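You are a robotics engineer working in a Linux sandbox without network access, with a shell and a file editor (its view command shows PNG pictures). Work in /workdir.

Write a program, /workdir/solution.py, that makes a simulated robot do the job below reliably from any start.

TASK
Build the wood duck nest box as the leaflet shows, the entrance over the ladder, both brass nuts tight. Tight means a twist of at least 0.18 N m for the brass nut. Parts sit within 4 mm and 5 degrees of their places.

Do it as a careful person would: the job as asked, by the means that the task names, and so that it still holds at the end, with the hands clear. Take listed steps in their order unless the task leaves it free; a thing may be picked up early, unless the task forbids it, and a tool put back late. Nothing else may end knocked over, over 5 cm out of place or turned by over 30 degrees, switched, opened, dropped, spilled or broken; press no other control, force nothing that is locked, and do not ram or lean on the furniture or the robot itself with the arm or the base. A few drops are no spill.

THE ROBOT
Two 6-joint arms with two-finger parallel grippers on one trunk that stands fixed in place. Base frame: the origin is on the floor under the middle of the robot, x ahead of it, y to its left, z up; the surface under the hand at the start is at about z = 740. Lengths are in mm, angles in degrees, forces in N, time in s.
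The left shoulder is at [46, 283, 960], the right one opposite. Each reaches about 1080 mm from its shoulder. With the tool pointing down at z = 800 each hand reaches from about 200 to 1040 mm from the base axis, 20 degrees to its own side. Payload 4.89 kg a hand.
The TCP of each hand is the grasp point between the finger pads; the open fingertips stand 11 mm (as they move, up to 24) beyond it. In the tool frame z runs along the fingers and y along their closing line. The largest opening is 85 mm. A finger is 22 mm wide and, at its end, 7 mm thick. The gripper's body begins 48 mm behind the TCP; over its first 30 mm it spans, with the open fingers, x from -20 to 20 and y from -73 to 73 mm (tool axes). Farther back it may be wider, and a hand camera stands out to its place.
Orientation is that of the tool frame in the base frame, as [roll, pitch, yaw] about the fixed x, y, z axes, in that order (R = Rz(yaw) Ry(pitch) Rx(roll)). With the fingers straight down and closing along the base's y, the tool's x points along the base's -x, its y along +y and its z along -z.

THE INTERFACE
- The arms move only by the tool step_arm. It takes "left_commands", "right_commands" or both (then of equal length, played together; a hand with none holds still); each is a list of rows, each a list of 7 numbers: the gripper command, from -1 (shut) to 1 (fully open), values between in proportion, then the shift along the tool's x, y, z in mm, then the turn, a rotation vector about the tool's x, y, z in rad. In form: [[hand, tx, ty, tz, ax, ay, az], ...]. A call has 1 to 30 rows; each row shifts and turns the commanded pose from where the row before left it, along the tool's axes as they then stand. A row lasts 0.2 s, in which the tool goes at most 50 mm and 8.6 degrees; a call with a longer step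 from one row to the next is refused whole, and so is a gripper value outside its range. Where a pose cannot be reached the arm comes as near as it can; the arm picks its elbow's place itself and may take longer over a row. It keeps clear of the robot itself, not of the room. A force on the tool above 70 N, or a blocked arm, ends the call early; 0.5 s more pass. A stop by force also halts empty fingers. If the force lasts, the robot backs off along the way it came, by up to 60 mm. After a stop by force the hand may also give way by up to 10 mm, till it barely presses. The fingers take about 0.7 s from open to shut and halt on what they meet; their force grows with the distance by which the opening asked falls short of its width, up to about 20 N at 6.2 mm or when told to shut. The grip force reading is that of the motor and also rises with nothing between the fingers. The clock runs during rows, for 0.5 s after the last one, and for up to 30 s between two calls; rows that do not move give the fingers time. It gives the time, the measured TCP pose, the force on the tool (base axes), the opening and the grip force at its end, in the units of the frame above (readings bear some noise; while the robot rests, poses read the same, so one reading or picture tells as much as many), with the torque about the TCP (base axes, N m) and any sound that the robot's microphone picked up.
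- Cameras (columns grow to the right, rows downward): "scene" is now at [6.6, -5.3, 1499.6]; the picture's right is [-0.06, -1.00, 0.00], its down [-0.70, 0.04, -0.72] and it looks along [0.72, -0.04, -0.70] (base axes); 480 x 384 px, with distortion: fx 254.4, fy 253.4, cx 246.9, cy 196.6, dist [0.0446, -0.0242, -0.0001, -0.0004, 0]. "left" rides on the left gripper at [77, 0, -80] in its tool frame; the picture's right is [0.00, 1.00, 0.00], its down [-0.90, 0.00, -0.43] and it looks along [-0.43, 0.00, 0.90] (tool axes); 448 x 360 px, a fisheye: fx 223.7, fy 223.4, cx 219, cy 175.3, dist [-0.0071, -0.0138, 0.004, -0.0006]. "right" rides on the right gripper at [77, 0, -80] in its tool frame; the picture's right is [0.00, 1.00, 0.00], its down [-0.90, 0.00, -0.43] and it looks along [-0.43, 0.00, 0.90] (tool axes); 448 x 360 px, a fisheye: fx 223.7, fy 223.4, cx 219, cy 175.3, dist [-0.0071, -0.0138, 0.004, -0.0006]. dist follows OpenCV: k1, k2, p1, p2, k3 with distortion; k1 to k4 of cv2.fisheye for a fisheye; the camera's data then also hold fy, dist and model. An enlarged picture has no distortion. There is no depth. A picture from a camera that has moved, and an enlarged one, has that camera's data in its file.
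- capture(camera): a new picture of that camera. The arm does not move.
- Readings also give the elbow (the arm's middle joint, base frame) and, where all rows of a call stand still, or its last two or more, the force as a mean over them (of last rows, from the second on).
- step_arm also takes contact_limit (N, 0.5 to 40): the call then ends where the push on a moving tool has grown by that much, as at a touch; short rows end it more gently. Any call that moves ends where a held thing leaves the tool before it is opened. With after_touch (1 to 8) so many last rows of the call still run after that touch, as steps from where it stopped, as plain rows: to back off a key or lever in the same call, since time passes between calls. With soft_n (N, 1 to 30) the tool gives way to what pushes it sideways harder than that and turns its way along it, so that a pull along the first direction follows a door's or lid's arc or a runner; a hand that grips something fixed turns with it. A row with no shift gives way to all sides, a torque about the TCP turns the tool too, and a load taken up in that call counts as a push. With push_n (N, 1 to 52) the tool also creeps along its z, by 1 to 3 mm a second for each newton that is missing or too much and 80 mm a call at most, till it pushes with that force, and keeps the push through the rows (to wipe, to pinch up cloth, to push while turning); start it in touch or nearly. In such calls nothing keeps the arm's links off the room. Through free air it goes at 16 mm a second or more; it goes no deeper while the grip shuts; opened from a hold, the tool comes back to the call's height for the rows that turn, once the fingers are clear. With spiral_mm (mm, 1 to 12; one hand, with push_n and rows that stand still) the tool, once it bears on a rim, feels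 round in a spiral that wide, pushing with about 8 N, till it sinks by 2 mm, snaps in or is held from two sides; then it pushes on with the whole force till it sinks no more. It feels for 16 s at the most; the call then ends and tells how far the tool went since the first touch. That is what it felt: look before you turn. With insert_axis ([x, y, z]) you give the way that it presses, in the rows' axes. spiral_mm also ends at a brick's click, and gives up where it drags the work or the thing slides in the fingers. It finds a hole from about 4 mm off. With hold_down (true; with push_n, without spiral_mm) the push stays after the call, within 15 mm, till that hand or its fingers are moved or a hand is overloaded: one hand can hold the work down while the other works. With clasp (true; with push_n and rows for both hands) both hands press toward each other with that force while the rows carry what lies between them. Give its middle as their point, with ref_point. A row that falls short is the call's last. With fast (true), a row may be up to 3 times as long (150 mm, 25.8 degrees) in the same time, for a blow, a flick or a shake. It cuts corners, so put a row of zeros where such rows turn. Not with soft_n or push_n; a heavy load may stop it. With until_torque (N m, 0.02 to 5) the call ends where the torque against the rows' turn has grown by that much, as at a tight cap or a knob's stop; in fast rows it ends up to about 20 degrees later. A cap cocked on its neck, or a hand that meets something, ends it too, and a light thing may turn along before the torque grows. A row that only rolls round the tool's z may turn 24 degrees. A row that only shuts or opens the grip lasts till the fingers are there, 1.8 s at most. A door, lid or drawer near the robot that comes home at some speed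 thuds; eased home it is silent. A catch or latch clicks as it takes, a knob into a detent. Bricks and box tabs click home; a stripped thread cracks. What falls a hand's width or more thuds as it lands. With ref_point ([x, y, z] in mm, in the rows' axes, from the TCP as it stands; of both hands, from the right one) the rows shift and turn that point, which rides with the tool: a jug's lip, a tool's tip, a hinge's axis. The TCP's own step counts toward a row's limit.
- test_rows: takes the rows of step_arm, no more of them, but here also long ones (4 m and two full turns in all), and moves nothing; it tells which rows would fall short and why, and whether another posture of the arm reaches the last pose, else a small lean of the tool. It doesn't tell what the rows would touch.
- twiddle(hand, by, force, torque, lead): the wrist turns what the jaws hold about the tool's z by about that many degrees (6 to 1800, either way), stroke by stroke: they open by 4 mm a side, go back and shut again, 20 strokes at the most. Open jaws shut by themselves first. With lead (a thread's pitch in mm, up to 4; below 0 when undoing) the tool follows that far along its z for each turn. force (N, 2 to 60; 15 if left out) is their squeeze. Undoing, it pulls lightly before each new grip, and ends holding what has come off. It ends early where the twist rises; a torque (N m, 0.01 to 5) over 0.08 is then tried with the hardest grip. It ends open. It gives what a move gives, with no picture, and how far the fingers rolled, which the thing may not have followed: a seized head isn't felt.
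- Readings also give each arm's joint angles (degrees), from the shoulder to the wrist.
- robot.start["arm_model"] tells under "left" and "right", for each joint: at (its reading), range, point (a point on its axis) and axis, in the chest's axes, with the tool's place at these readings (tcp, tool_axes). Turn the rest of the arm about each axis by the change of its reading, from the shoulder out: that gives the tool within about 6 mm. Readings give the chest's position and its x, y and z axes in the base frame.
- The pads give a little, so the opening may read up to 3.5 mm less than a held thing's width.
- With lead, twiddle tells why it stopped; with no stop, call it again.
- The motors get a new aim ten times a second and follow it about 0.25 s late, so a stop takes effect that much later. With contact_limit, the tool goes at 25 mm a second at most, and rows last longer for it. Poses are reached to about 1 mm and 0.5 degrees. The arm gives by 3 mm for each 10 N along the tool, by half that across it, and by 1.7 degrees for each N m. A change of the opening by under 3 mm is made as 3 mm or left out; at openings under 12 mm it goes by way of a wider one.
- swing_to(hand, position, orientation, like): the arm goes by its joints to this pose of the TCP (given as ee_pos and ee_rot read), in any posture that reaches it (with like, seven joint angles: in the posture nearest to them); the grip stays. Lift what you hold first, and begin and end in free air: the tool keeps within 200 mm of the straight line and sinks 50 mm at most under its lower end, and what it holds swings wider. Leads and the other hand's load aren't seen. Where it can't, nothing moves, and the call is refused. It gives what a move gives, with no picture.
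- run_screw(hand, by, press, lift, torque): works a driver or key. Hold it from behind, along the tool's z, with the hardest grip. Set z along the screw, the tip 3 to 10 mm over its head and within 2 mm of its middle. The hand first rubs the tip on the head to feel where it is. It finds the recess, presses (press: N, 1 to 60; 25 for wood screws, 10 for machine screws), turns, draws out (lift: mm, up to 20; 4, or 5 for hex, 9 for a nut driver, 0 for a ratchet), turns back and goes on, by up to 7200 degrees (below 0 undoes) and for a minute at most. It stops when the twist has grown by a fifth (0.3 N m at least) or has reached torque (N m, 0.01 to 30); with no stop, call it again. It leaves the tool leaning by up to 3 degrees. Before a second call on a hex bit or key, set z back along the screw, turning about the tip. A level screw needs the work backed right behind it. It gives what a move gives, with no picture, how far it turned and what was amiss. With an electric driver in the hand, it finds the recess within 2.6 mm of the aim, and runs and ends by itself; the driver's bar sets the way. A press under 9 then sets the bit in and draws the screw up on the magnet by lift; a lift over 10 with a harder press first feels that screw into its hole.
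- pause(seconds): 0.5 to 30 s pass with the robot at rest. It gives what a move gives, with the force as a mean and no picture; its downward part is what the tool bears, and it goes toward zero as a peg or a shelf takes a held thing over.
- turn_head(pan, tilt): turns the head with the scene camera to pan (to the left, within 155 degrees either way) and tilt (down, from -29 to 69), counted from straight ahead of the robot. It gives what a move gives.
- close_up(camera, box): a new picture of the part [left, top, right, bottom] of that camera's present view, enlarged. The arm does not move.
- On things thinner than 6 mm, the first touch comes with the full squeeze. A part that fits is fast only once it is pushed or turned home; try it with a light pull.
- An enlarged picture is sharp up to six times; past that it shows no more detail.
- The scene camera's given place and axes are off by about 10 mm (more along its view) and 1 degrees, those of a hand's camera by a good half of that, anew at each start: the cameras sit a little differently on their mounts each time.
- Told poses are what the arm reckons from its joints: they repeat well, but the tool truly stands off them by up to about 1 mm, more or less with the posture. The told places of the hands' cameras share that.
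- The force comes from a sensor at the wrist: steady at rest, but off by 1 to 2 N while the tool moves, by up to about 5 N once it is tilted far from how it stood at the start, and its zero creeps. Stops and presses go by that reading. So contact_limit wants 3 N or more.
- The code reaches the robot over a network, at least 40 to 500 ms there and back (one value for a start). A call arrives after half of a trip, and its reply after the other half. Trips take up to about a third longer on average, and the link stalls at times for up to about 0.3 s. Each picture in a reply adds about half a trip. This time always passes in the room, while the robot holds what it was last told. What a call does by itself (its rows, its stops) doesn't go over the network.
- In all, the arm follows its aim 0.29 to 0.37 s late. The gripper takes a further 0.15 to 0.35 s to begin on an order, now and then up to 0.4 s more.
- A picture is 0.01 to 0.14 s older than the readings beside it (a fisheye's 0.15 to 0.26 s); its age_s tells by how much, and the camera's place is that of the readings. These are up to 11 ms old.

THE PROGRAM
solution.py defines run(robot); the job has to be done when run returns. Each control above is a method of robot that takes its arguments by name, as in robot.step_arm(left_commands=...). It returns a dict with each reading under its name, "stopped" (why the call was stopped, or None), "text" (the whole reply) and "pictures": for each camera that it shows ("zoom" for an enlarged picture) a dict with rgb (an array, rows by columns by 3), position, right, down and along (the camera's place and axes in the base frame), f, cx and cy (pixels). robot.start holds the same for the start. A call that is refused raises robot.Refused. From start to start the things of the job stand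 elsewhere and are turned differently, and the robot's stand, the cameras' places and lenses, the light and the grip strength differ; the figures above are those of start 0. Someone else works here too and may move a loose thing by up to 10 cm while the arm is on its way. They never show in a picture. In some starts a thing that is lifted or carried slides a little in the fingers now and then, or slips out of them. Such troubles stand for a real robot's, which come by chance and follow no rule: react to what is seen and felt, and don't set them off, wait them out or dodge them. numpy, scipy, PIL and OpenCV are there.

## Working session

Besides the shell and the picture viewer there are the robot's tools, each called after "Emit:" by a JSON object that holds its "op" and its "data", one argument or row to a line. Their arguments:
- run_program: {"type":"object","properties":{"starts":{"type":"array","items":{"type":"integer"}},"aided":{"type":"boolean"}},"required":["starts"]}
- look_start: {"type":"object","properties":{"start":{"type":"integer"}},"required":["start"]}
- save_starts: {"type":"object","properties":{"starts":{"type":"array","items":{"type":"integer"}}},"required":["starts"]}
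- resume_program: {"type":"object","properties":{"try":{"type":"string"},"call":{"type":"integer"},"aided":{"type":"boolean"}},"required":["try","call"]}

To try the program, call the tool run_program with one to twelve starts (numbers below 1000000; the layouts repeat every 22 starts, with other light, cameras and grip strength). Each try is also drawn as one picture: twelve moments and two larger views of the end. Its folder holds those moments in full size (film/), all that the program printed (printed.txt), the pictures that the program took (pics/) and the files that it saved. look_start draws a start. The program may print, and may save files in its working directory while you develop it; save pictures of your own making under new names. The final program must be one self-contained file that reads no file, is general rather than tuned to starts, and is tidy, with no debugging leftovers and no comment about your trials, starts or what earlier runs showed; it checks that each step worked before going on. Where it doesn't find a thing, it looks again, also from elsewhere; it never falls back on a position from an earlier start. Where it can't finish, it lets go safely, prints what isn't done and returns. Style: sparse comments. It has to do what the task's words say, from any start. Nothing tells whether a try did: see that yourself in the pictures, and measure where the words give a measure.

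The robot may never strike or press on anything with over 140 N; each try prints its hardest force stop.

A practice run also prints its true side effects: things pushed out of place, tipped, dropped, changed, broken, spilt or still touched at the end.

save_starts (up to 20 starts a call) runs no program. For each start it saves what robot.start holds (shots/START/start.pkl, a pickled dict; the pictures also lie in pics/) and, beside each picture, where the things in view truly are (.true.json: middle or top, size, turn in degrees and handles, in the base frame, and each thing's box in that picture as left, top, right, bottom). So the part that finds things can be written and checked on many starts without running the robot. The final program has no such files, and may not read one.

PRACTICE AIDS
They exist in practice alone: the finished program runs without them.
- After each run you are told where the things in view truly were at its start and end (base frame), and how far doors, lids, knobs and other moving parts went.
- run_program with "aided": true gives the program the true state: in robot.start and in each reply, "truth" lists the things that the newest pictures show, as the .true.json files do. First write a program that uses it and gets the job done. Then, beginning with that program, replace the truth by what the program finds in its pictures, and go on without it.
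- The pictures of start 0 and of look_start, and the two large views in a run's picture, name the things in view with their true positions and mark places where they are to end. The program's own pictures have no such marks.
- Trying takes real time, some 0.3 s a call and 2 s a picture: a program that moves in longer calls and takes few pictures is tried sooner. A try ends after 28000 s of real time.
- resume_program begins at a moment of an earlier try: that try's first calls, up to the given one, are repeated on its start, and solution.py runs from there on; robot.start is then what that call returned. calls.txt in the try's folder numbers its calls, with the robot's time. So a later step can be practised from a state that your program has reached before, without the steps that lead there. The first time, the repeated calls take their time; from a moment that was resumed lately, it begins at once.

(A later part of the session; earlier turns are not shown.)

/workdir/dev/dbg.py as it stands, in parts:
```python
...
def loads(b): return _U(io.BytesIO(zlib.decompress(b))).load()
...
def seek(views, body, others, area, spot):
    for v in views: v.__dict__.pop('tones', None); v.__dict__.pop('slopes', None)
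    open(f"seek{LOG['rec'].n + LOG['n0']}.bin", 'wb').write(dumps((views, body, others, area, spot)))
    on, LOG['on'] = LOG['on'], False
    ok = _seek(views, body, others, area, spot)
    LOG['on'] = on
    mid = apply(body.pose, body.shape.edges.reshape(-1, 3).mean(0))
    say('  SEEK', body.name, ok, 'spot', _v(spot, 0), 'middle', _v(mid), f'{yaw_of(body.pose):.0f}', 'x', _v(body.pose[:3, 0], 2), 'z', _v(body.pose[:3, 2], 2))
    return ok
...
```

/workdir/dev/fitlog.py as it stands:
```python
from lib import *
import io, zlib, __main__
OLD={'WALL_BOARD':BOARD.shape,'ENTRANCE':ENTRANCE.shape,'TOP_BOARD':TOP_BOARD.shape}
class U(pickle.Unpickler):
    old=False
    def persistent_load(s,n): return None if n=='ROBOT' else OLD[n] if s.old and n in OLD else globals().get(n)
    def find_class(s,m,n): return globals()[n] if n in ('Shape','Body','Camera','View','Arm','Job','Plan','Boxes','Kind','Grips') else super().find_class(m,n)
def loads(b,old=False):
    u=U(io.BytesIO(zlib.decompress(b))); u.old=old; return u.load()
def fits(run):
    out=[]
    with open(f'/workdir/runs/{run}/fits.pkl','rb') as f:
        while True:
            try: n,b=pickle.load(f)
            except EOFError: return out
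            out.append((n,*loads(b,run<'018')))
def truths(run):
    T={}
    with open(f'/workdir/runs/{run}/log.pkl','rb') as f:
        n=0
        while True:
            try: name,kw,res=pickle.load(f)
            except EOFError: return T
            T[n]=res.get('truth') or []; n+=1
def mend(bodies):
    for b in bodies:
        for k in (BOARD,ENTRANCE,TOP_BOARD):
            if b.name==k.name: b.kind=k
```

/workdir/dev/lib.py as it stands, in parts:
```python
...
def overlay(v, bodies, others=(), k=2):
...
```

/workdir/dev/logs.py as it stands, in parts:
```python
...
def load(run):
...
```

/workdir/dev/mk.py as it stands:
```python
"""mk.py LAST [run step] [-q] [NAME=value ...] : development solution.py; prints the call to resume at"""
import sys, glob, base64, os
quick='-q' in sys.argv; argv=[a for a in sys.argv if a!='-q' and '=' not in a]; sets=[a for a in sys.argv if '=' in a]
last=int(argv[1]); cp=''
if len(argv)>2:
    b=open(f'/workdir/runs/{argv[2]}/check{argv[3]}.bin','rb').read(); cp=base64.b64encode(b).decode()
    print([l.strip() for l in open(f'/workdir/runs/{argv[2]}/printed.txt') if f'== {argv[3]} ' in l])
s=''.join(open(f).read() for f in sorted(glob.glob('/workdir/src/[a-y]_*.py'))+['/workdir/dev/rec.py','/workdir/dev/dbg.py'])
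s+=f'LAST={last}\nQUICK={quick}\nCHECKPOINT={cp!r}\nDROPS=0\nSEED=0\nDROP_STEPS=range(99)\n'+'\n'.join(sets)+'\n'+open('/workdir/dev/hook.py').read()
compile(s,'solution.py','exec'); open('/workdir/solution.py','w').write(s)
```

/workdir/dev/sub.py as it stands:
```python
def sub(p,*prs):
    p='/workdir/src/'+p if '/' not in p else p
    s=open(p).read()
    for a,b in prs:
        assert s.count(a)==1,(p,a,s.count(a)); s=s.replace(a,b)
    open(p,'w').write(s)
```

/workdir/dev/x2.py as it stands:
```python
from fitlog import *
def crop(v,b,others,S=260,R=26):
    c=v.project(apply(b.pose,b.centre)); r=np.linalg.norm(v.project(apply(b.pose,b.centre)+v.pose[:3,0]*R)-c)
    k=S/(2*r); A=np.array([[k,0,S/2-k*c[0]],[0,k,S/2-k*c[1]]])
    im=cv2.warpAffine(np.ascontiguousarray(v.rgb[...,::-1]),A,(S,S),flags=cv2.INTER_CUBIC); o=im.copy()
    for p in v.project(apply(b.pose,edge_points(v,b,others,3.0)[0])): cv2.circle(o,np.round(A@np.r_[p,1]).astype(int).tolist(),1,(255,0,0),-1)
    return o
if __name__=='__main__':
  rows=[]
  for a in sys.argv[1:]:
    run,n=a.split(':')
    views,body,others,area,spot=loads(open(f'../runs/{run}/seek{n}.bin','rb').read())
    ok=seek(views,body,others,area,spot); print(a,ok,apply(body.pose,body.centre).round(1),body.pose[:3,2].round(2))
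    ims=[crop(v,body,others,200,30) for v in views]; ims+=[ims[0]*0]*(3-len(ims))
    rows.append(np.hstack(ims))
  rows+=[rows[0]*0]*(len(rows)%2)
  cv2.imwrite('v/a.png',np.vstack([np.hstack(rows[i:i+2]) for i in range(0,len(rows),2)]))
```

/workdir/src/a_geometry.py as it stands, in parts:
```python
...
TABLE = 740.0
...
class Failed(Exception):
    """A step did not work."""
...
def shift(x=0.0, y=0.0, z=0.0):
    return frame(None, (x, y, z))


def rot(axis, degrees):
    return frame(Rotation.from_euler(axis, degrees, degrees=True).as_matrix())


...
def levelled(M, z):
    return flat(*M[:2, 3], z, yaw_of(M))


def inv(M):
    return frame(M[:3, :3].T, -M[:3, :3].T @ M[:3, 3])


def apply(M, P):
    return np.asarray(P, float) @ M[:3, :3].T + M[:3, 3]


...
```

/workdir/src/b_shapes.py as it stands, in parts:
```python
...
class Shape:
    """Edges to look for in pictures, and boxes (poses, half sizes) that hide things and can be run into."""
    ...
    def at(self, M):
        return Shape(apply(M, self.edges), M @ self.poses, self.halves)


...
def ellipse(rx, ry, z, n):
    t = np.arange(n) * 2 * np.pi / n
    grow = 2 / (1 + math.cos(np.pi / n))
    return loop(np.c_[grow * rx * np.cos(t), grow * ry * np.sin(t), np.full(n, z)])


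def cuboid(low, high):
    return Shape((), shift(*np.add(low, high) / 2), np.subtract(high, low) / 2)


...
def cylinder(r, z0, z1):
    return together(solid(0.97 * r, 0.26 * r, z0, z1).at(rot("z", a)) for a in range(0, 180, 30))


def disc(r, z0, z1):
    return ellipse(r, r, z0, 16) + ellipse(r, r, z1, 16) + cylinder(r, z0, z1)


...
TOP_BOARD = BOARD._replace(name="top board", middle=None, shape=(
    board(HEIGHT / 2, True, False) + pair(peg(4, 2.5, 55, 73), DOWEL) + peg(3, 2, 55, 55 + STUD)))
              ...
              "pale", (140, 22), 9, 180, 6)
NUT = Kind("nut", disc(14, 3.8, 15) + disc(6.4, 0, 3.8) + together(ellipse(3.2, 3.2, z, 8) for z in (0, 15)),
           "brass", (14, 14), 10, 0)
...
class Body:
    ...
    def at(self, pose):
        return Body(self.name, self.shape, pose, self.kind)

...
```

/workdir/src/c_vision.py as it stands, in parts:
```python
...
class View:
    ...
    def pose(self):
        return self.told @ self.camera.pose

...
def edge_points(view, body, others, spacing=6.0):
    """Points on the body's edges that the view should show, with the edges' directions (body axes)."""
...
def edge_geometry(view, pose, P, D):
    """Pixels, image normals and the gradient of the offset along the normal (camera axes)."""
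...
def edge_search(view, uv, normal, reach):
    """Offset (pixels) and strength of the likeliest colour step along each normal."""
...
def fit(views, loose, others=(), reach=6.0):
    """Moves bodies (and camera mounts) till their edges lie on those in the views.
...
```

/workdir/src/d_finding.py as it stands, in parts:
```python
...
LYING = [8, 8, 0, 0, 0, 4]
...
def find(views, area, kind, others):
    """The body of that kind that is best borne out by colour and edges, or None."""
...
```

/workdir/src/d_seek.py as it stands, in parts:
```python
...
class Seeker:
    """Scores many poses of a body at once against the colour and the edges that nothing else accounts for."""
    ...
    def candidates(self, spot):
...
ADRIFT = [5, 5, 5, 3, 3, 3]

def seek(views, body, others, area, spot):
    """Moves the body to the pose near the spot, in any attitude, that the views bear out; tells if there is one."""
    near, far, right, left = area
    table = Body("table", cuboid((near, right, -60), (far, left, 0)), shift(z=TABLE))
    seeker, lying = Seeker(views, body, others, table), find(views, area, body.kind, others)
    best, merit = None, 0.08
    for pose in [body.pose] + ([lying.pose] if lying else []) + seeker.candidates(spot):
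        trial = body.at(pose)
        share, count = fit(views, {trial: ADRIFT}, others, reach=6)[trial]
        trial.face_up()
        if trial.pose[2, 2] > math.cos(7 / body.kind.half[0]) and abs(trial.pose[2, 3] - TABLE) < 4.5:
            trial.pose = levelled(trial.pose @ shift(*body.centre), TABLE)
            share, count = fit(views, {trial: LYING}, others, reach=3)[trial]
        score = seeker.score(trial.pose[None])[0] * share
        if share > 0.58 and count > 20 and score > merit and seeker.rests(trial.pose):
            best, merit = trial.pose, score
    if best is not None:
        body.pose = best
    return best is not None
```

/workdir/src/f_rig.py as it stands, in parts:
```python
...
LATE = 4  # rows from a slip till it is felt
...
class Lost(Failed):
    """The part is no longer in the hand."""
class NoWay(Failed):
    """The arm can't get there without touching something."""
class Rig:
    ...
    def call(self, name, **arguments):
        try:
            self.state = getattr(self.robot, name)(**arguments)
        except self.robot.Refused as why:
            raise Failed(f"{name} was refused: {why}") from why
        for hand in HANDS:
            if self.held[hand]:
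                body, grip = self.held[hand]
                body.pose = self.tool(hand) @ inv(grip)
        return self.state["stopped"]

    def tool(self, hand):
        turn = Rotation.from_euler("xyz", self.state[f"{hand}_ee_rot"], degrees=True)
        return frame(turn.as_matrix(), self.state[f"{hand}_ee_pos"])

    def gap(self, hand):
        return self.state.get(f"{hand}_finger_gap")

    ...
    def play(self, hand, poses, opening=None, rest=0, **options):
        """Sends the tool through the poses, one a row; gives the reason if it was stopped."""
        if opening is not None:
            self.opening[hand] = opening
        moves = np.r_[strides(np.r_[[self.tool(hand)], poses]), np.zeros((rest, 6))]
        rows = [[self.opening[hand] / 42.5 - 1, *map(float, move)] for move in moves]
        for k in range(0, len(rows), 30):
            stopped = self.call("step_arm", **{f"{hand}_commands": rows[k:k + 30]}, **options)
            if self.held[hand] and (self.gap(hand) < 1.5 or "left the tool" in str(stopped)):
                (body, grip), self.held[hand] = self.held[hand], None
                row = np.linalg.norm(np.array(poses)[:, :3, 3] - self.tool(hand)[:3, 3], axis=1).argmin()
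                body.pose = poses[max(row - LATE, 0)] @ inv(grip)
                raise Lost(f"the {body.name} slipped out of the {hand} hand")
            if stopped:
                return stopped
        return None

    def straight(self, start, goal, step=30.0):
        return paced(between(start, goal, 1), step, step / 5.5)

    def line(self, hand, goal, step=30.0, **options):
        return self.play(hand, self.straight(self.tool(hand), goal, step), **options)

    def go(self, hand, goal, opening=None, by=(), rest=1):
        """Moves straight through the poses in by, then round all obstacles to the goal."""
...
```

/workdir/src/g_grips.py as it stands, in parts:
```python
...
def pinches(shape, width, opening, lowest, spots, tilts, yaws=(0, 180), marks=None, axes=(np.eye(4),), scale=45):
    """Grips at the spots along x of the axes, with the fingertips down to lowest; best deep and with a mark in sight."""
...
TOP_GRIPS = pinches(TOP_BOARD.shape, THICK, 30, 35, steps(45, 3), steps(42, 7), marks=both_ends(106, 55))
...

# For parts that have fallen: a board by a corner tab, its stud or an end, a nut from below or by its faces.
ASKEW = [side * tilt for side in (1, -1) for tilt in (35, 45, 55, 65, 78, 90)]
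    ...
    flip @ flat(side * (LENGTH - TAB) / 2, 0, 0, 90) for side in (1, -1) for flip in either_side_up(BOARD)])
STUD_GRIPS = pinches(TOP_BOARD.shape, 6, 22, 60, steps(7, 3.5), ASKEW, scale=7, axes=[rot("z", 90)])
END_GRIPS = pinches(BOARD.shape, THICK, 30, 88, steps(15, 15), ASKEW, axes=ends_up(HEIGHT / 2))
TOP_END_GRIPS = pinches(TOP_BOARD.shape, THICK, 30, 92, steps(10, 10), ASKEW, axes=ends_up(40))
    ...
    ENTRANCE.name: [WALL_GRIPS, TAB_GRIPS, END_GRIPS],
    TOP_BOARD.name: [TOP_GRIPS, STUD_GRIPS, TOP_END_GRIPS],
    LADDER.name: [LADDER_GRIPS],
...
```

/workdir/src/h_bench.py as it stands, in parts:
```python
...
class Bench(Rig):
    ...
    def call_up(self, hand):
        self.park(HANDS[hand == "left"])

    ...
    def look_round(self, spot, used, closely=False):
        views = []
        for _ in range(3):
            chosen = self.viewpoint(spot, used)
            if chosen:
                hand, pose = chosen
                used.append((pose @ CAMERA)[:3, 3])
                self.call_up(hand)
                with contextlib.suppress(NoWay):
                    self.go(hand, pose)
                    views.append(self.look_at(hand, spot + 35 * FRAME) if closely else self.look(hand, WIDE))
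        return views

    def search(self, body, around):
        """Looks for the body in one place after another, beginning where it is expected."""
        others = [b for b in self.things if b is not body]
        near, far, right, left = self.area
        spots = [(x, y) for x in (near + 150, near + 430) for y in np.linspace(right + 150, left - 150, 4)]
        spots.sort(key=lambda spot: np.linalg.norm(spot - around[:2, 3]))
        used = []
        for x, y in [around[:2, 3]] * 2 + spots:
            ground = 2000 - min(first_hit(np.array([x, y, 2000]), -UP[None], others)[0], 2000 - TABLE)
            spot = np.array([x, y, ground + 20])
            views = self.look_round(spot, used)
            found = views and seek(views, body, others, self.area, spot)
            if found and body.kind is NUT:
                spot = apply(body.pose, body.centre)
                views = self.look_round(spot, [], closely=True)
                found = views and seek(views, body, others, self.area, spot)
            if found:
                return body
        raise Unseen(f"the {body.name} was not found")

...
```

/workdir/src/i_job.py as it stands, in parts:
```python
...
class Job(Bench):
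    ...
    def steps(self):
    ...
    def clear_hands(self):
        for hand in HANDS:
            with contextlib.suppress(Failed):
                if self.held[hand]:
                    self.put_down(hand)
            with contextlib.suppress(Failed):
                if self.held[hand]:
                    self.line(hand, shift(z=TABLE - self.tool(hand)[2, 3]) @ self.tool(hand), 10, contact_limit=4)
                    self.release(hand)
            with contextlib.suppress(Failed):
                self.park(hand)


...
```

View /workdir/dev/v/a.png

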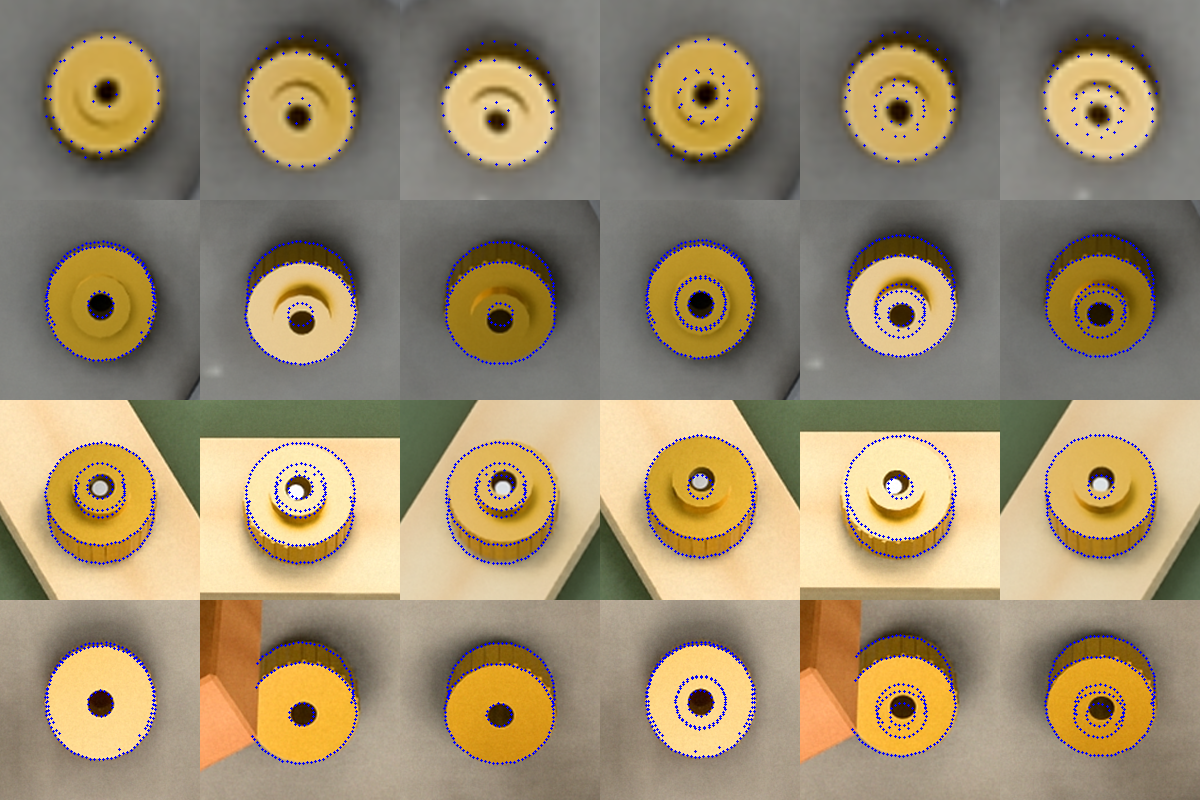

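```bash
cd /workdir/dev; cat > x4.py <<'E'
from x2 import *
from scipy.optimize import minimize
def nut(R,T,r,H,h,n=32):
    return Shape()+ellipse(R,R,H,n)+ellipse(R,R,H+T,n)+cylinder(R,H,H+T)+ellipse(r,r,0,n)+ellipse(r,r,H,n)+cylinder(r,0,H)+ellipse(h,h,0,12)+ellipse(h,h,H+T,12)
rows=[]
for a,flip in (('020_start73:322',1),('020_start73:366',0),('019_start58:528',0),('019_start58:612',0)):
    run,n=a.split(':')
    views,body,others,area,spot=loads(open(f'../runs/{run}/seek{n}.bin','rb').read())
    seek(views,body,others,area,spot); c=shift(*body.centre)
    if flip: body.pose=body.pose@c@rot('x',180)@inv(c)
    best=[]
    for r in (6.4,7,7.5,8,8.5):
      for H in (3,3.8,4.5,5,6):
        for T in (10,11.2,12):
            t=Body('nut',nut(14,T,r,H,3.2),body.pose@shift(z=3.8-H),NUT)
            sh=fit(views,{t:[3,3,3,1,1,1]},others,reach=2)[t]
            e=0;N=0
            for v in views:
                P,D=edge_points(v,t,others); _,_,uv,nr,sl=edge_geometry(v,t.pose,P,D); off,st=edge_search(v,uv,nr,np.full(len(P),5.))
                d=off/np.linalg.norm(sl,axis=1); e+=(np.exp(-(d/0.35)**2)*(st>0.04)).sum(); N+=len(P)
            best.append((e/N,r,H,T,sh[0],t))
    best.sort(key=lambda b:-b[0]); print(a,[np.round(b[:5],2).tolist() for b in best[:4]])
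    rows.append(np.hstack([crop(v,best[0][-1],others,330,22) for v in views]+[np.zeros((330,330,3),'u1')]*(3-len(views))))
cv2.imwrite('v/a.png',np.vstack(rows))
E
python x4.py
```

```text
020_start73:322 [[0.6, 7.5, 3.8, 11.2, 0.85], [0.59, 7.5, 4.5, 10.0, 0.86], [0.58, 7.5, 3.8, 10.0, 0.86], [0.58, 7.5, 5.0, 10.0, 0.84]]
020_start73:366 [[0.47, 7.5, 4.5, 12.0, 0.6], [0.47, 7.5, 4.5, 11.2, 0.63], [0.47, 7.5, 3.8, 12.0, 0.58], [0.46, 7.5, 3.8, 11.2, 0.61]]
019_start58:528 [[0.73, 7.0, 3.8, 11.2, 0.91], [0.72, 7.5, 3.8, 11.2, 0.9], [0.71, 6.4, 4.5, 11.2, 0.91], [0.71, 6.4, 3.8, 11.2, 0.89]]
019_start58:612 [[0.73, 7.0, 3.8, 11.2, 0.91], [0.72, 6.4, 4.5, 11.2, 0.91], [0.72, 7.5, 3.8, 11.2, 0.91], [0.71, 8.0, 3.8, 11.2, 0.9]]
```

View /workdir/dev/v/a.png

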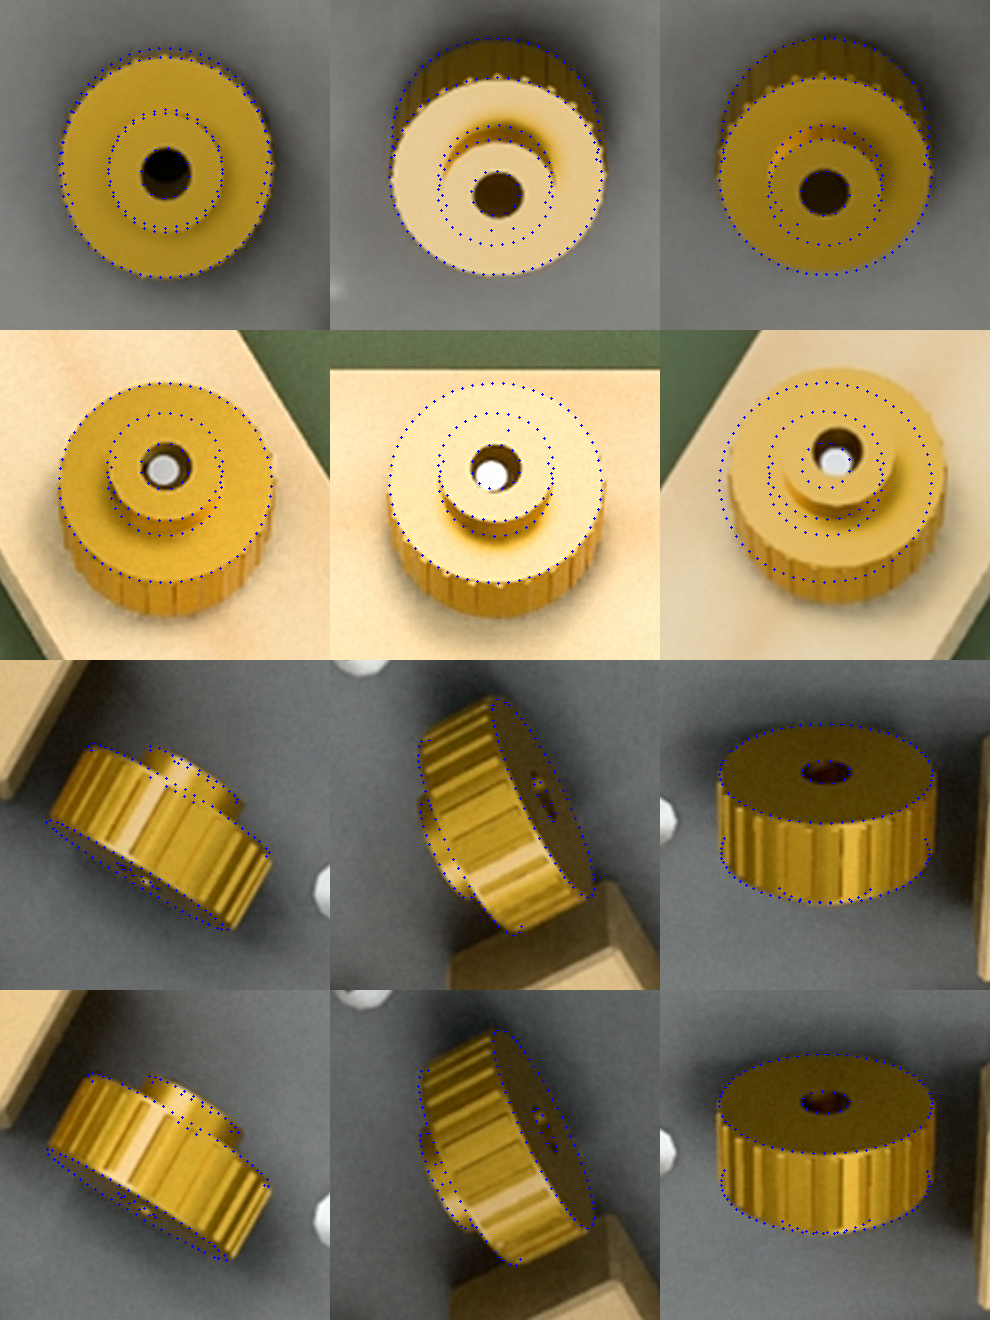

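```bash
cd /workdir/dev; python - <<'E'
from sub import sub
sub('b_shapes.py',("disc(14, 3.8, 15) + disc(6.4, 0, 3.8)","disc(14, 4, 15) + disc(7.3, 0, 4)"))
E
cat > x5.py <<'E'
from x2 import *
import re
cases=[]
for f in sorted(glob.glob('../runs/01[89]_*/printed.txt')+glob.glob('../runs/02*/printed.txt')):
    L=[l for l in open(f,errors='ignore') if 'SEEK nut' in l]; run=f.split('/')[2]; k=0; got=0
    while k<len(L)-1:
        if 'True' in L[k]:
            if got<3: cases.append((run,int(L[k+1].split()[0]))); got+=1
            k+=2
        else: k+=1
def merit(views,nut,others,pose):
    out=[]
    for view in views:
        trial=nut.at(pose); share,count=fit([view],{trial:[2,2,1,1,1,0]},others,reach=3)[trial]
        out.append(round((share-0.25)*count))
    return out
ims=[]
for run,n in cases:
    try: views,body,others,area,spot=loads(open(f'../runs/{run}/seek{n}.bin','rb').read())
    except Exception as e: print(run,n,e); continue
    ok=seek(views,body,others,area,spot)
    a=merit(views,body,others,body.pose); b=merit(views,body,others,body.pose@shift(z=19)@rot('x',180))
    print(len(ims),run,n,ok,apply(body.pose,body.centre).round(0),body.pose[:3,2].round(1),a,b,sum(a)-sum(b),flush=True)
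    im=crop(views[-1],body,others,120,22); cv2.putText(im,str(len(ims)),(2,14),0,0.5,(255,255,255),1); ims.append(im)
ims+=[ims[0]*0]*(-len(ims)%10)
cv2.imwrite('v/a.png',np.vstack([np.hstack(ims[i:i+10]) for i in range(0,len(ims),10)]))
E
time python x5.py
```

```text
0 018_start44 341 True [708. 597. 745.] [-0.1  0.1 -1. ] [14, 10, 14] [12, 8, 11] 7
1 018_start47 102 True [608. -86. 749.] [ 0.  -0.2 -1. ] [12, 10, 31] [12, 12, 28] 1
2 018_start47 117 False [611. -89. 748.] [-0.  0.  1.] [-2, -1, -1] [-2, 0, -2] 0
3 018_start47 155 False [ 663. -547.  748.] [0. 0. 1.] [4, 2, 0] [2, 2, 2] 0
4 018_start48 40 True [762. 306. 748.] [ 0.   0.1 -1. ] [16, 11, 16] [16, 10, 13] 4
5 019_start56 45 True [642. -23. 748.] [-0. -0.  1.] [59, 70, 58] [45, 49, 39] 54
6 019_start56 76 True [605. 232. 748.] [ 0.  0. -1.] [57, 61, 61] [70, 58, 60] -9
7 019_start56 88 True [605. 232. 748.] [ 0.  0. -1.] [54, 60, 63] [68, 56, 60] -7
8 019_start57 56 True [598. -96. 748.] [-0.  0.  1.] [66, 58, 70] [53, 42, 51] 48
9 019_start57 391 True [728. 566. 749.] [ 0.1  0.  -1. ] [57, 53, 50] [59, 49, 47] 5
10 019_start57 403 True [728. 566. 749.] [ 0.  0. -1.] [61, 55, 58] [60, 48, 49] 17
11 019_start58 56 False [800. 399. 775.] [-1. -0.  0.] [5, 8, 0] [3, -4, 0] 14
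12 019_start58 101 False [ 809. -312.  802.] [-1.  -0.   0.3] [-4, -2, 1] [-13, -9, 2] 15
13 019_start58 528 True [766. 232. 763.] [-0.  1. -0.] [39, 44, 57] [38, 40, 56] 6
14 019_start59 45 True [723. 147. 748.] [-0.  0.  1.] [77, 68, 36] [63, 48, 18] 52
15 019_start59 59 True [670. 125. 748.] [-0.  0.  1.] [52, 58, 58] [40, 43, 44] 41
16 019_start59 427 True [881. 547. 748.] [-0.  0.  1.] [61, 58, 58] [50, 42, 44] 41
17 019_start60 55 True [734. 299. 748.] [-0. -0.  1.] [68, 54, 51] [58, 37, 34] 44
18 019_start60 67 True [734. 299. 748.] [-0. -0.  1.] [72, 53, 51] [60, 36, 33] 47
19 019_start60 79 True [734. 299. 748.] [-0. -0.  1.] [71, 54, 50] [61, 36, 32] 46
20 019_start66 34 True [ 756. -164.  748.] [-0.  0.  1.] [72, 69, 57] [57, 50, 40] 51
21 019_start68 45 True [638. -70. 748.] [-0. -0.  1.] [77, 69, 58] [63, 48, 41] 52
22 019_start69 59 True [692. 207. 748.] [-0. -0.  1.] [68, 66, 54] [53, 47, 40] 48
23 020_start72 34 True [851. 210. 748.] [0. 0. 1.] [62, 68, 58] [51, 48, 39] 50
24 020_start72 53 True [635. -95. 748.] [-0. -0.  1.] [69, 48, 68] [58, 32, 54] 41
25 020_start73 322 True [847. 468. 747.] [ 0. -0.  1.] [54, 58, 50] [48, 68, 55] -9
26 020_start73 366 False [ 681.   96. 1176.] [ 0.  0. -1.] [53, 60, 52] [51, 53, 51] 10
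27 020_start79 326 True [ 674. -503.  748.] [-0.  0.  1.] [67, 56, 56] [56, 40, 41] 42
28 020_start80 48 True [848. 165. 748.] [-0.  0.  1.] [62, 70, 0] [51, 51, 0] 30
29 020_start81 49 True [ 608. -128.  748.] [-0.  0.  1.] [67, 58, 67] [52, 40, 49] 51
real	2m57.433s
user	4m51.880s
sys	0m0.871s
```

View /workdir/dev/v/a.png

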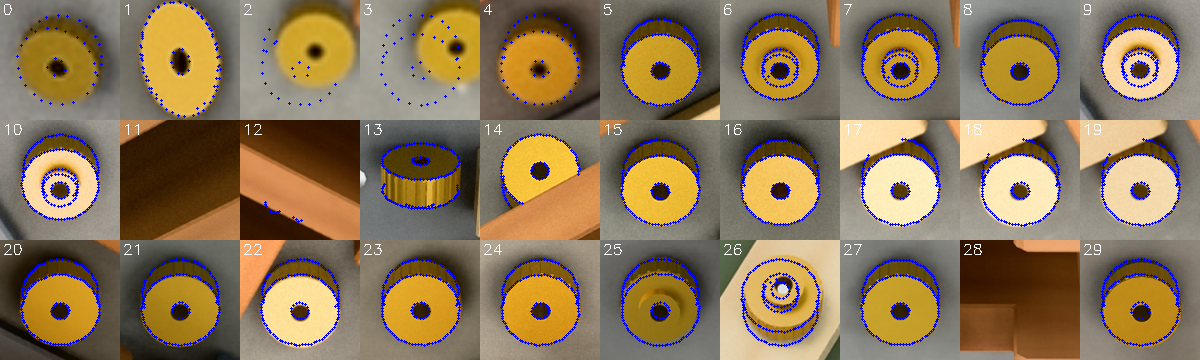

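```bash
cd /workdir/dev; python - <<'E'
s=open('x5.py').read()
s=s.replace("    ok=seek(","    body.shape=NUT.shape\n    if run<'019': continue\n    ok=seek(").replace("out.append(round((share-0.25)*count))","out.append((round(share*count),count))")
s=s.replace("a,b,sum(a)-sum(b),flush","np.sum(a,0),np.sum(b,0),(np.sum(a,0)-np.sum(b,0)),flush")
open('x5.py','w').write(s)
E
time python x5.py
```

```text
0 019_start56 45 True [642. -23. 748.] [-0. -0.  1.] [256 271] [235 411] [  21 -140]
1 019_start56 76 True [605. 232. 748.] [ 0. -0. -1.] [385 457] [257 300] [128 157]
2 019_start56 88 True [605. 232. 748.] [ 0.  0. -1.] [381 459] [261 305] [120 154]
3 019_start57 56 True [598. -96. 748.] [-0.  0.  1.] [268 287] [251 439] [  17 -152]
4 019_start57 391 True [728. 566. 749.] [ 0. -0. -1.] [344 410] [221 269] [123 141]
5 019_start57 403 True [728. 566. 749.] [ 0. -0. -1.] [350 415] [229 269] [121 146]
6 019_start58 56 False [800. 399. 775.] [-1. -0.  0.] [ 42 114] [ 40 139] [  2 -25]
7 019_start58 101 False [ 809. -312.  802.] [-1.  -0.   0.3] [ 37 157] [ 29 204] [  8 -47]
8 019_start58 528 True [766. 232. 763.] [-0.  1. -0.] [208 224] [199 260] [  9 -36]
9 019_start59 45 True [723. 147. 748.] [-0. -0.  1.] [240 257] [226 403] [  14 -146]
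10 019_start59 59 True [670. 125. 748.] [-0.  0.  1.] [228 247] [213 376] [  15 -129]
11 019_start59 427 True [881. 547. 748.] [-0.  0.  1.] [244 255] [226 380] [  18 -125]
12 019_start60 55 True [734. 299. 748.] [-0. -0.  1.] [239 267] [226 404] [  13 -137]
13 019_start60 67 True [734. 299. 748.] [-0. -0.  1.] [242 267] [225 405] [  17 -138]
14 019_start60 79 True [734. 299. 748.] [-0. -0.  1.] [240 264] [226 408] [  14 -144]
15 019_start66 34 True [ 756. -164.  748.] [-0.  0.  1.] [272 286] [251 436] [  21 -150]
16 019_start68 45 True [638. -70. 748.] [-0. -0.  1.] [280 291] [260 440] [  20 -149]
17 019_start69 59 True [692. 207. 748.] [-0. -0.  1.] [261 285] [249 434] [  12 -149]
18 020_start72 34 True [851. 210. 748.] [0. 0. 1.] [258 274] [233 407] [  25 -133]
19 020_start72 53 True [635. -95. 748.] [-0. -0.  1.] [254 276] [241 427] [  13 -151]
20 020_start73 322 True [848. 468. 749.] [ 0.  0. -1.] [344 409] [229 268] [115 141]
21 020_start73 366 True [ 681.   94. 1178.] [ 0. -0. -1.] [301 381] [221 255] [ 80 126]
22 020_start79 326 True [ 674. -503.  748.] [-0.  0.  1.] [252 274] [237 414] [  15 -140]
23 020_start80 48 True [848. 165. 748.] [-0.  0.  1.] [180 193] [170 292] [ 10 -99]
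24 020_start81 49 True [ 608. -128.  748.] [-0.  0.  1.] [266 292] [247 436] [  19 -144]
real	2m28.691s
user	4m3.374s
sys	0m0.938s
```

```bash
cd /workdir/dev; cat > x6.py <<'E'
from x2 import *
def seek2(views, body, others, area, spot):
    near, far, right, left = area
    table = Body("table", cuboid((near, right, -60), (far, left, 0)), shift(z=TABLE))
    seeker, lying = Seeker(views, body, others, table), find(views, area, body.kind, others)
    res={1:0,-1:0}
    for pose in [body.pose] + ([lying.pose] if lying else []) + seeker.candidates(spot):
        trial = body.at(pose)
        share, count = fit(views, {trial: ADRIFT}, others, reach=6)[trial]
        if trial.pose[2, 2] > math.cos(7 / body.kind.half[0]) and abs(trial.pose[2, 3] - TABLE) < 4.5:
            trial.pose = levelled(trial.pose @ shift(*body.centre), TABLE)
            share, count = fit(views, {trial: LYING}, others, reach=3)[trial]
        score = seeker.score(trial.pose[None])[0] * share
        if share>0.58 and abs(trial.pose[2,2])>0.8: k=int(np.sign(trial.pose[2,2])); res[k]=max(res[k],round(score,2))
    return res
for a in '019_start56:45 019_start56:76 019_start56:88 019_start57:391 019_start57:403 020_start73:322 020_start73:366 019_start59:45 019_start60:55 020_start72:34 020_start72:53 020_start79:326 020_start80:48 020_start81:49'.split():
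    run,n=a.split(':'); views,body,others,area,spot=loads(open(f'../runs/{run}/seek{n}.bin','rb').read()); body.shape=NUT.shape
    print(a,seek2(views,body,others,area,spot))
E
python x6.py
```

```text
019_start56:45 {1: np.float64(1.05), -1: 0}
019_start56:76 {1: 0, -1: np.float64(1.67)}
019_start56:88 {1: 0, -1: np.float64(1.62)}
019_start57:391 {1: np.float64(0.55), -1: np.float64(1.13)}
019_start57:403 {1: np.float64(0.58), -1: np.float64(1.22)}
020_start73:322 {1: np.float64(0.7), -1: np.float64(1.17)}
020_start73:366 {1: 0, -1: np.float64(0.16)}
019_start59:45 {1: np.float64(0.85), -1: np.float64(0.5)}
019_start60:55 {1: np.float64(0.26), -1: 0}
020_start72:34 {1: np.float64(0.21), -1: 0}
020_start72:53 {1: np.float64(0.79), -1: 0}
020_start79:326 {1: np.float64(1.72), -1: 0}
020_start80:48 {1: np.float64(0.38), -1: np.float64(0.29)}
020_start81:49 {1: np.float64(1.26), -1: 0}
```

```bash
cd /workdir; grep -a -h 'left the tool' runs/01[5-9]_*/printed.txt runs/02*/printed.txt | grep -a step_arm | sed 's/.*gap \([0-9.]*\) .*/\1/' | sort -n | uniq -c; cd dev; python - <<'E'
from fitlog import *
with open('../runs/020_start76/log.pkl','rb') as f:
    n=0
    while True:
        try: name,kw,res=pickle.load(f)
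        except EOFError: break
        if 253<=n<=259 or 266<=n<=272:
            print(n,name,{k:v for k,v in kw.items() if 'commands' not in k},res.get('right_ee_pos'),res.get('right_ee_rot'),res.get('right_finger_gap'),res.get('right_wrist_force'),res.get('stopped'))
        n+=1
F=[f for f in fits('020_start76') if f[0] in (254,267)]
ims=[]
for n,views,loose,others,reach in F:
    b=list(loose)[0]; fit(views,loose,others,reach); ims.append(overlay(views[0],[b],others,1))
    print(b.pose.round(2))
cv2.imwrite('v/a.png',np.hstack([cv2.resize(i,(700,int(700*i.shape[0]/i.shape[1])))[:600] for i in ims[:1]]))
E
```

```text
     34 0.0
      1 1.9
      1 5.6
253 step_arm {} [777.5, -266.7, 858.9] [180.0, -1.9, 91.5] 22.0 [0.0, -0.2, 0.3] None
254 close_up {'camera': 'right', 'box': [95, 144, 345, 255]} None None None None None
255 step_arm {} [777.2, -266.6, 835.3] [-179.8, -1.1, 92.0] 22.0 [0.1, 0.5, 0.6] None
256 step_arm {'contact_limit': 6} [776.7, -266.8, 802.6] [-179.8, -1.1, 91.5] 22.0 [0.1, 0.2, 0.5] None
257 step_arm {} [776.7, -265.7, 803.1] [-179.8, -1.1, 91.5] 0.0 [0.0, 0.2, 0.9] None
258 step_arm {} [776.9, -266.7, 803.0] [-179.8, -1.1, 91.5] 22.0 [0.2, 0.4, 0.1] None
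259 step_arm {} [776.5, -264.8, 857.0] [-179.9, -1.1, 91.5] 22.0 [0.3, -0.1, -0.8] None
266 step_arm {} [778.2, -264.3, 855.3] [-179.6, 1.6, 91.6] 22.0 [0.0, 0.6, 0.3] None
267 close_up {'camera': 'right', 'box': [96, 141, 346, 253]} None None None None None
268 step_arm {} [778.4, -266.0, 834.3] [-179.7, 1.1, 91.7] 22.0 [-0.3, 0.0, 0.7] None
269 step_arm {'contact_limit': 6} [777.1, -266.9, 800.8] [-179.6, 1.1, 91.2] 22.0 [0.1, 0.8, 0.9] None
270 step_arm {} [777.1, -266.9, 800.9] [-179.6, 1.1, 91.2] 0.0 [-0.1, 0.3, 0.3] None
271 step_arm {} [777.1, -266.9, 800.9] [-179.6, 1.1, 91.2] 22.0 [0.0, 0.2, 0.1] None
272 step_arm {} [778.7, -266.3, 855.6] [-179.7, 1.1, 91.7] 22.0 [0.1, 0.4, -0.2] None
[[  -1.      0.     -0.03  778.65]
 [  -0.03   -0.02    1.   -336.92]
 [   0.      1.      0.02  775.59]
 [   0.      0.      0.      1.  ]]
[[  -1.      0.01   -0.03  779.37]
 [  -0.03    0.02    1.   -337.63]
 [   0.01    1.     -0.02  777.01]
 [   0.      0.      0.      1.  ]]
```

View /workdir/dev/v/a.png

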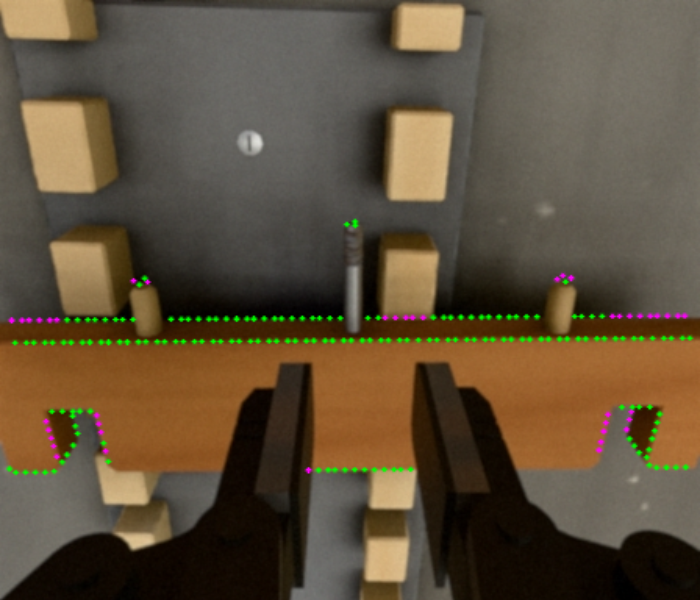

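```bash
cd /workdir/dev; python - <<'E'
from sub import sub
sub('g_grips.py',("""STUD_GRIPS = pinches(TOP_BOARD.shape, 6, 22, 60, steps(7, 3.5), ASKEW, scale=7, axes=[rot("z", 90)])
""","""STUD_GRIPS = pinches(TOP_BOARD.shape, 6, 22, (59, 66), steps(1.5, 1.5), ASKEW, axes=[rot("z", 90)])
EDGE_GRIPS = pinches(TOP_BOARD.shape, 55, 68, -4, (-40, -20, 20, 40), steps(40, 10), axes=[
    shift(z=27.5) @ rot("x", turn) for turn in (90, -90)])
"""),("[TOP_GRIPS, STUD_GRIPS, TOP_END_GRIPS]","[TOP_GRIPS, STUD_GRIPS, TOP_END_GRIPS, EDGE_GRIPS]"),
("a board by a corner tab, its stud or an end, a nut from below or by its faces.","a board by a corner tab, its stud, its edges or an end, a nut by its faces."))
sub('f_rig.py',("""            if self.held[hand] and (self.gap(hand) < 1.5 or "left the tool" in str(stopped)):
                (body, grip), self.held[hand] = self.held[hand], None
                row = np.linalg.norm(np.array(poses)[:, :3, 3] - self.tool(hand)[:3, 3], axis=1).argmin()
                body.pose = poses[max(row - LATE, 0)] @ inv(grip)
                raise Lost(f"the {body.name} slipped out of the {hand} hand")
            if stopped:
                return stopped
        return None
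""","""            if self.held[hand] and (self.gap(hand) < 1.5 or "left the tool" in str(stopped)):
                row = np.linalg.norm(np.array(poses)[:, :3, 3] - self.tool(hand)[:3, 3], axis=1).argmin()
                raise self.slip(hand, poses[max(row - LATE, 0)])
            if stopped:
                return stopped
        return None

    def slip(self, hand, where):
        \"\"\"What has become of the part that gave way in the fingers; it may still hang by a thinner end.\"\"\"
        body, grip = self.held[hand]
        if self.grip(hand, 0) > 2.5:
            self.held[hand] = body, inv(shift(z=-35) @ body.pose) @ self.tool(hand)
            return Failed(f"the {body.name} slid down in the {hand} hand")
        self.held[hand], body.pose = None, where @ inv(grip)
        return Lost(f"the {body.name} slipped out of the {hand} hand")
"""))
sub('h_bench.py',("""                self.call_up(hand)
                with contextlib.suppress(NoWay):
                    self.go(hand, pose)
""","""                with contextlib.suppress(Failed):
                    self.call_up(hand)
                    self.go(hand, pose)
"""),("""                found = views and seek(views, body, others, self.area, spot)
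            if found:
""","""                found = views and seek(views, body, others, self.area, spot, closely=True)
            if found:
"""))
sub('d_seek.py',("""def seek(views, body, others, area, spot):
""","""def agreement(views, body, others):
    \"\"\"The edges found less those missed, with each view fitted by itself.\"\"\"
    total = 0
    for view in views:
        trial = body.at(body.pose)
        share, count = fit([view], {trial: [2, 2, 1, 1, 1, 0]}, others, reach=3)[trial]
        total += (share - 0.45) * count / 500
    return total


def seek(views, body, others, area, spot, closely=False):
"""),("""        score = seeker.score(trial.pose[None])[0] * share
""","""        score = agreement(views, trial, others) if closely else seeker.score(trial.pose[None])[0] * share
"""))
E
sed -i 's/^def seek(views, body, others, area, spot):/def seek(views, body, others, area, spot, closely=False):/; s/ok = _seek(views, body, others, area, spot)/ok = _seek(views, body, others, area, spot, closely)/' dbg.py
grep -n NoWay ../src/*.py
grep -a -B7 'missed the nut' ../runs/020_start79/printed.txt ../runs/020_start80/printed.txt -h | cut -c1-220;  grep -a -B6 'not seen in' ../runs/020_start79/printed.txt | cut -c1-200;  grep -a -B9 'is not where' ../runs/020_start74/printed.txt | cut -c1-200; grep -a 'floor' ../runs/020_start80/printed.txt | head -3 | cut -c1-300
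```

```text
../src/f_rig.py:13:class NoWay(Failed):
../src/f_rig.py:153:            raise NoWay(f"no clear way for the {hand} arm")
 302    fit floor [0.0 1.3 -0.0 -0.0 -0.0 -0.3] 0.87/306
 304    step_arm right {'contact_limit': 6} [680.7 18.1 1183.0] F [-1.9 1.4 2.5] gap 44.0 -> CONTACT | 
 304   seat True [0.2 -0.0 -0.0 -0.2 -0.1 -0.3] box [680.8 31.5 740.0] -0.1
 307    fit batten [-0.2 -0.1 0.6 0.0 0.0 0.0] 0.98/160
 307   installed batten [0.1 0.7 0.0 0.0 0.0 -0.4]
 307 == 22 the right nut  t=713 real=55548
 309    fit nut [-0.3 0.5 0.0 0.0 -0.0 -0.0] 0.98/141
the right hand missed the nut: trying again
--
   0 == 0 finding the parts  t=0 real=54519
  28   SEEK floor True spot [740 -1 760] middle [993.5 -6.5 789.9] -11 x [0.98 -0.19 0.00] z [-0.00 0.00 1.00]
  28 rack [740 334] -0 | rack [740 -335] -0 | floor [992 -17] -11 | roof half [1052 -298] 174 | roof half [955 330] 86 | batten [754 -553] 171 | ladder [700 23] -99 | nut [810 103] 0 | nut [689 -142] -0 | leaflet [1089 1
  28 == 1 the ladder  t=57 real=54612
  31    fit nut [1.0 0.1 0.0 0.0 -0.0 -0.0] 0.99/140
the left hand missed the nut: trying again
 173    fit wall board [-0.9 0.6 -0.2 -0.2 0.5 -0.0] 0.88/241
 173    fit floor [0.4 -0.4 0.0 0.0 -0.0 -0.2] 0.69/873
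 175    step_arm left {'contact_limit': 6} [778.7 42.7 1054.2] F [0.4 -0.4 -1.1] gap 14.8 -> CONTACT | 
 176    step_arm left {'push_n': 8, 'spiral_mm': 4} [786.4 39.0 1029.6] F [-0.2 -0.1 6.7] gap 14.8 -> None | clock: 414.8 left_ee_pos: [786.4, 39.0, 1029.6] left_ee_rot: [-179.2, 0.5, 89.6] left_wrist
 176   seat True [4.0 6.9 -0.0 -0.8 -0.1 -0.2] box [680.8 31.5 740.0] -0.1
 179    fit wall board [-0.2 -1.9 0.0 -0.3 -0.0 0.2] 0.46/215
the wall board is not seen in its place: trying again
 127    step_arm right {'contact_limit': 4} [885.3 -136.9 772.5] F [0.3 0.9 -0.8] gap 19.2 -> CONTACT | 
 130    fit wall board [-0.3 -0.6 0.5 0.1 0.2 -0.0] 0.94/230
 130   set down at [937.1 5.3 747.5] 30 [0.50 -0.87 0.00]
 132    fit wall board [-0.0 0.5 -0.1 0.2 0.1 -0.1] 0.87/276
 135   took wall board TAB_GRIPS right at [937.1 4.8 747.4] 30 [0.50 -0.86 -0.01] grip [-115.8 20.2 107.3] [-0.00 -0.91 -0.42] off [-0.1 -0.0 -0.1 -0.1 0.1 -0.3] gap 19.2
 137    fit wall board [-1.4 0.1 -0.3 -0.1 0.2 -0.0] 0.74/110
 137    fit wall board [-0.4 0.1 1.0 -0.3 -1.1 -0.1] 0.81/108
 140    fit wall board [-0.6 -0.6 1.3 0.0 -1.2 0.1] 0.89/106
 145    fit wall board [1.7 -0.4 0.0 0.0 -0.0 0.4] 0.28/152
the wall board is not where it was: trying again
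  28   SEEK floor True spot [740 -1 760] middle [993.5 -6.5 789.9] -11 x [0.98 -0.19 0.00] z [-0.00 0.00 1.00]
  28 rack [740 334] -0 | rack [740 -335] -0 | floor [992 -17] -11 | roof half [1052 -298] 174 | roof half [955 330] 86 | batten [754 -553] 171 | ladder [700 23] -99 | nut [810 103] 0 | nut [689 -142] -0 | leaflet [1089 199] -6 [565 1348 -653 658]
  75    fit floor [0.4 0.7 -0.0 0.0 0.0 0.0] 0.87/559
```

```bash
cd /workdir/dev; python - <<'E'
from sub import sub
sub('f_rig.py',('''class NoWay(Failed):
    """The arm can't get there without touching something."""


''',''),("raise NoWay(","raise Failed("))
E
cat > x7.py <<'E'
from x2 import *
for a in '019_start56:45 019_start56:76 019_start57:391 020_start73:322 020_start73:366 019_start59:45 019_start60:55 020_start72:34 020_start80:48 019_start58:56 019_start58:101 019_start58:528 019_start58:552 019_start58:576 019_start58:588'.split():
    run,n=a.split(':'); views,body,others,area,spot=loads(open(f'../runs/{run}/seek{n}.bin','rb').read()); body.shape=NUT.shape
    ok=seek(views,body,others,area,spot,True); print(a,ok,apply(body.pose,body.centre).round(1),body.pose[:3,2].round(1),round(agreement(views,body,others),2))
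E
python x7.py & python t_redo.py 020_start76:18:252 020_start76:18:278 | cut -c1-400; wait; cd ..; python dev/mk.py 19 020_start74 18
```

```text
020_start76:18:252 FAILED the right top board: the top board is out of reach 4 s 
020_start76:18:278 FAILED the right top board: the top board is out of reach 4 s 
019_start56:45 True [642.2 -22.6 747.5] [-0. -0.  1.] 0.27
019_start56:76 True [605.  231.5 747.7] [ 0. -0. -1.] 0.36
019_start57:391 True [727.9 566.1 749.1] [ 0.   0.1 -1. ] 0.36
020_start73:322 True [847.8 468.3 749.4] [ 0.  0. -1.] 0.34
020_start73:366 True [ 680.9   94.  1177.7] [ 0. -0. -1.] 0.26
019_start59:45 True [722.5 147.2 747.5] [-0. -0.  1.] 0.25
019_start60:55 True [734.2 298.6 747.5] [-0. -0.  1.] 0.24
020_start72:34 True [850.6 209.8 747.5] [0. 0. 1.] 0.27
020_start80:48 True [847.5 165.5 747.5] [-0.  0.  1.] 0.19
019_start58:56 False [800.4 399.2 774.5] [-1. -0.  0.] -0.02
019_start58:101 False [ 808.7 -312.4  802.5] [-1.  -0.   0.3] -0.07
019_start58:528 True [765.7 232.  763.3] [-0.  1. -0.] 0.21
019_start58:552 True [766.2 230.8 761.3] [ 0.   1.  -0.1] 0.16
019_start58:576 True [765.9 231.  762.5] [-0.   1.  -0.1] 0.19
019_start58:588 True [765.9 231.3 762.3] [-0.   1.  -0.1] 0.19
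['291 == 18 the right top board  t=618 real=55382']
```

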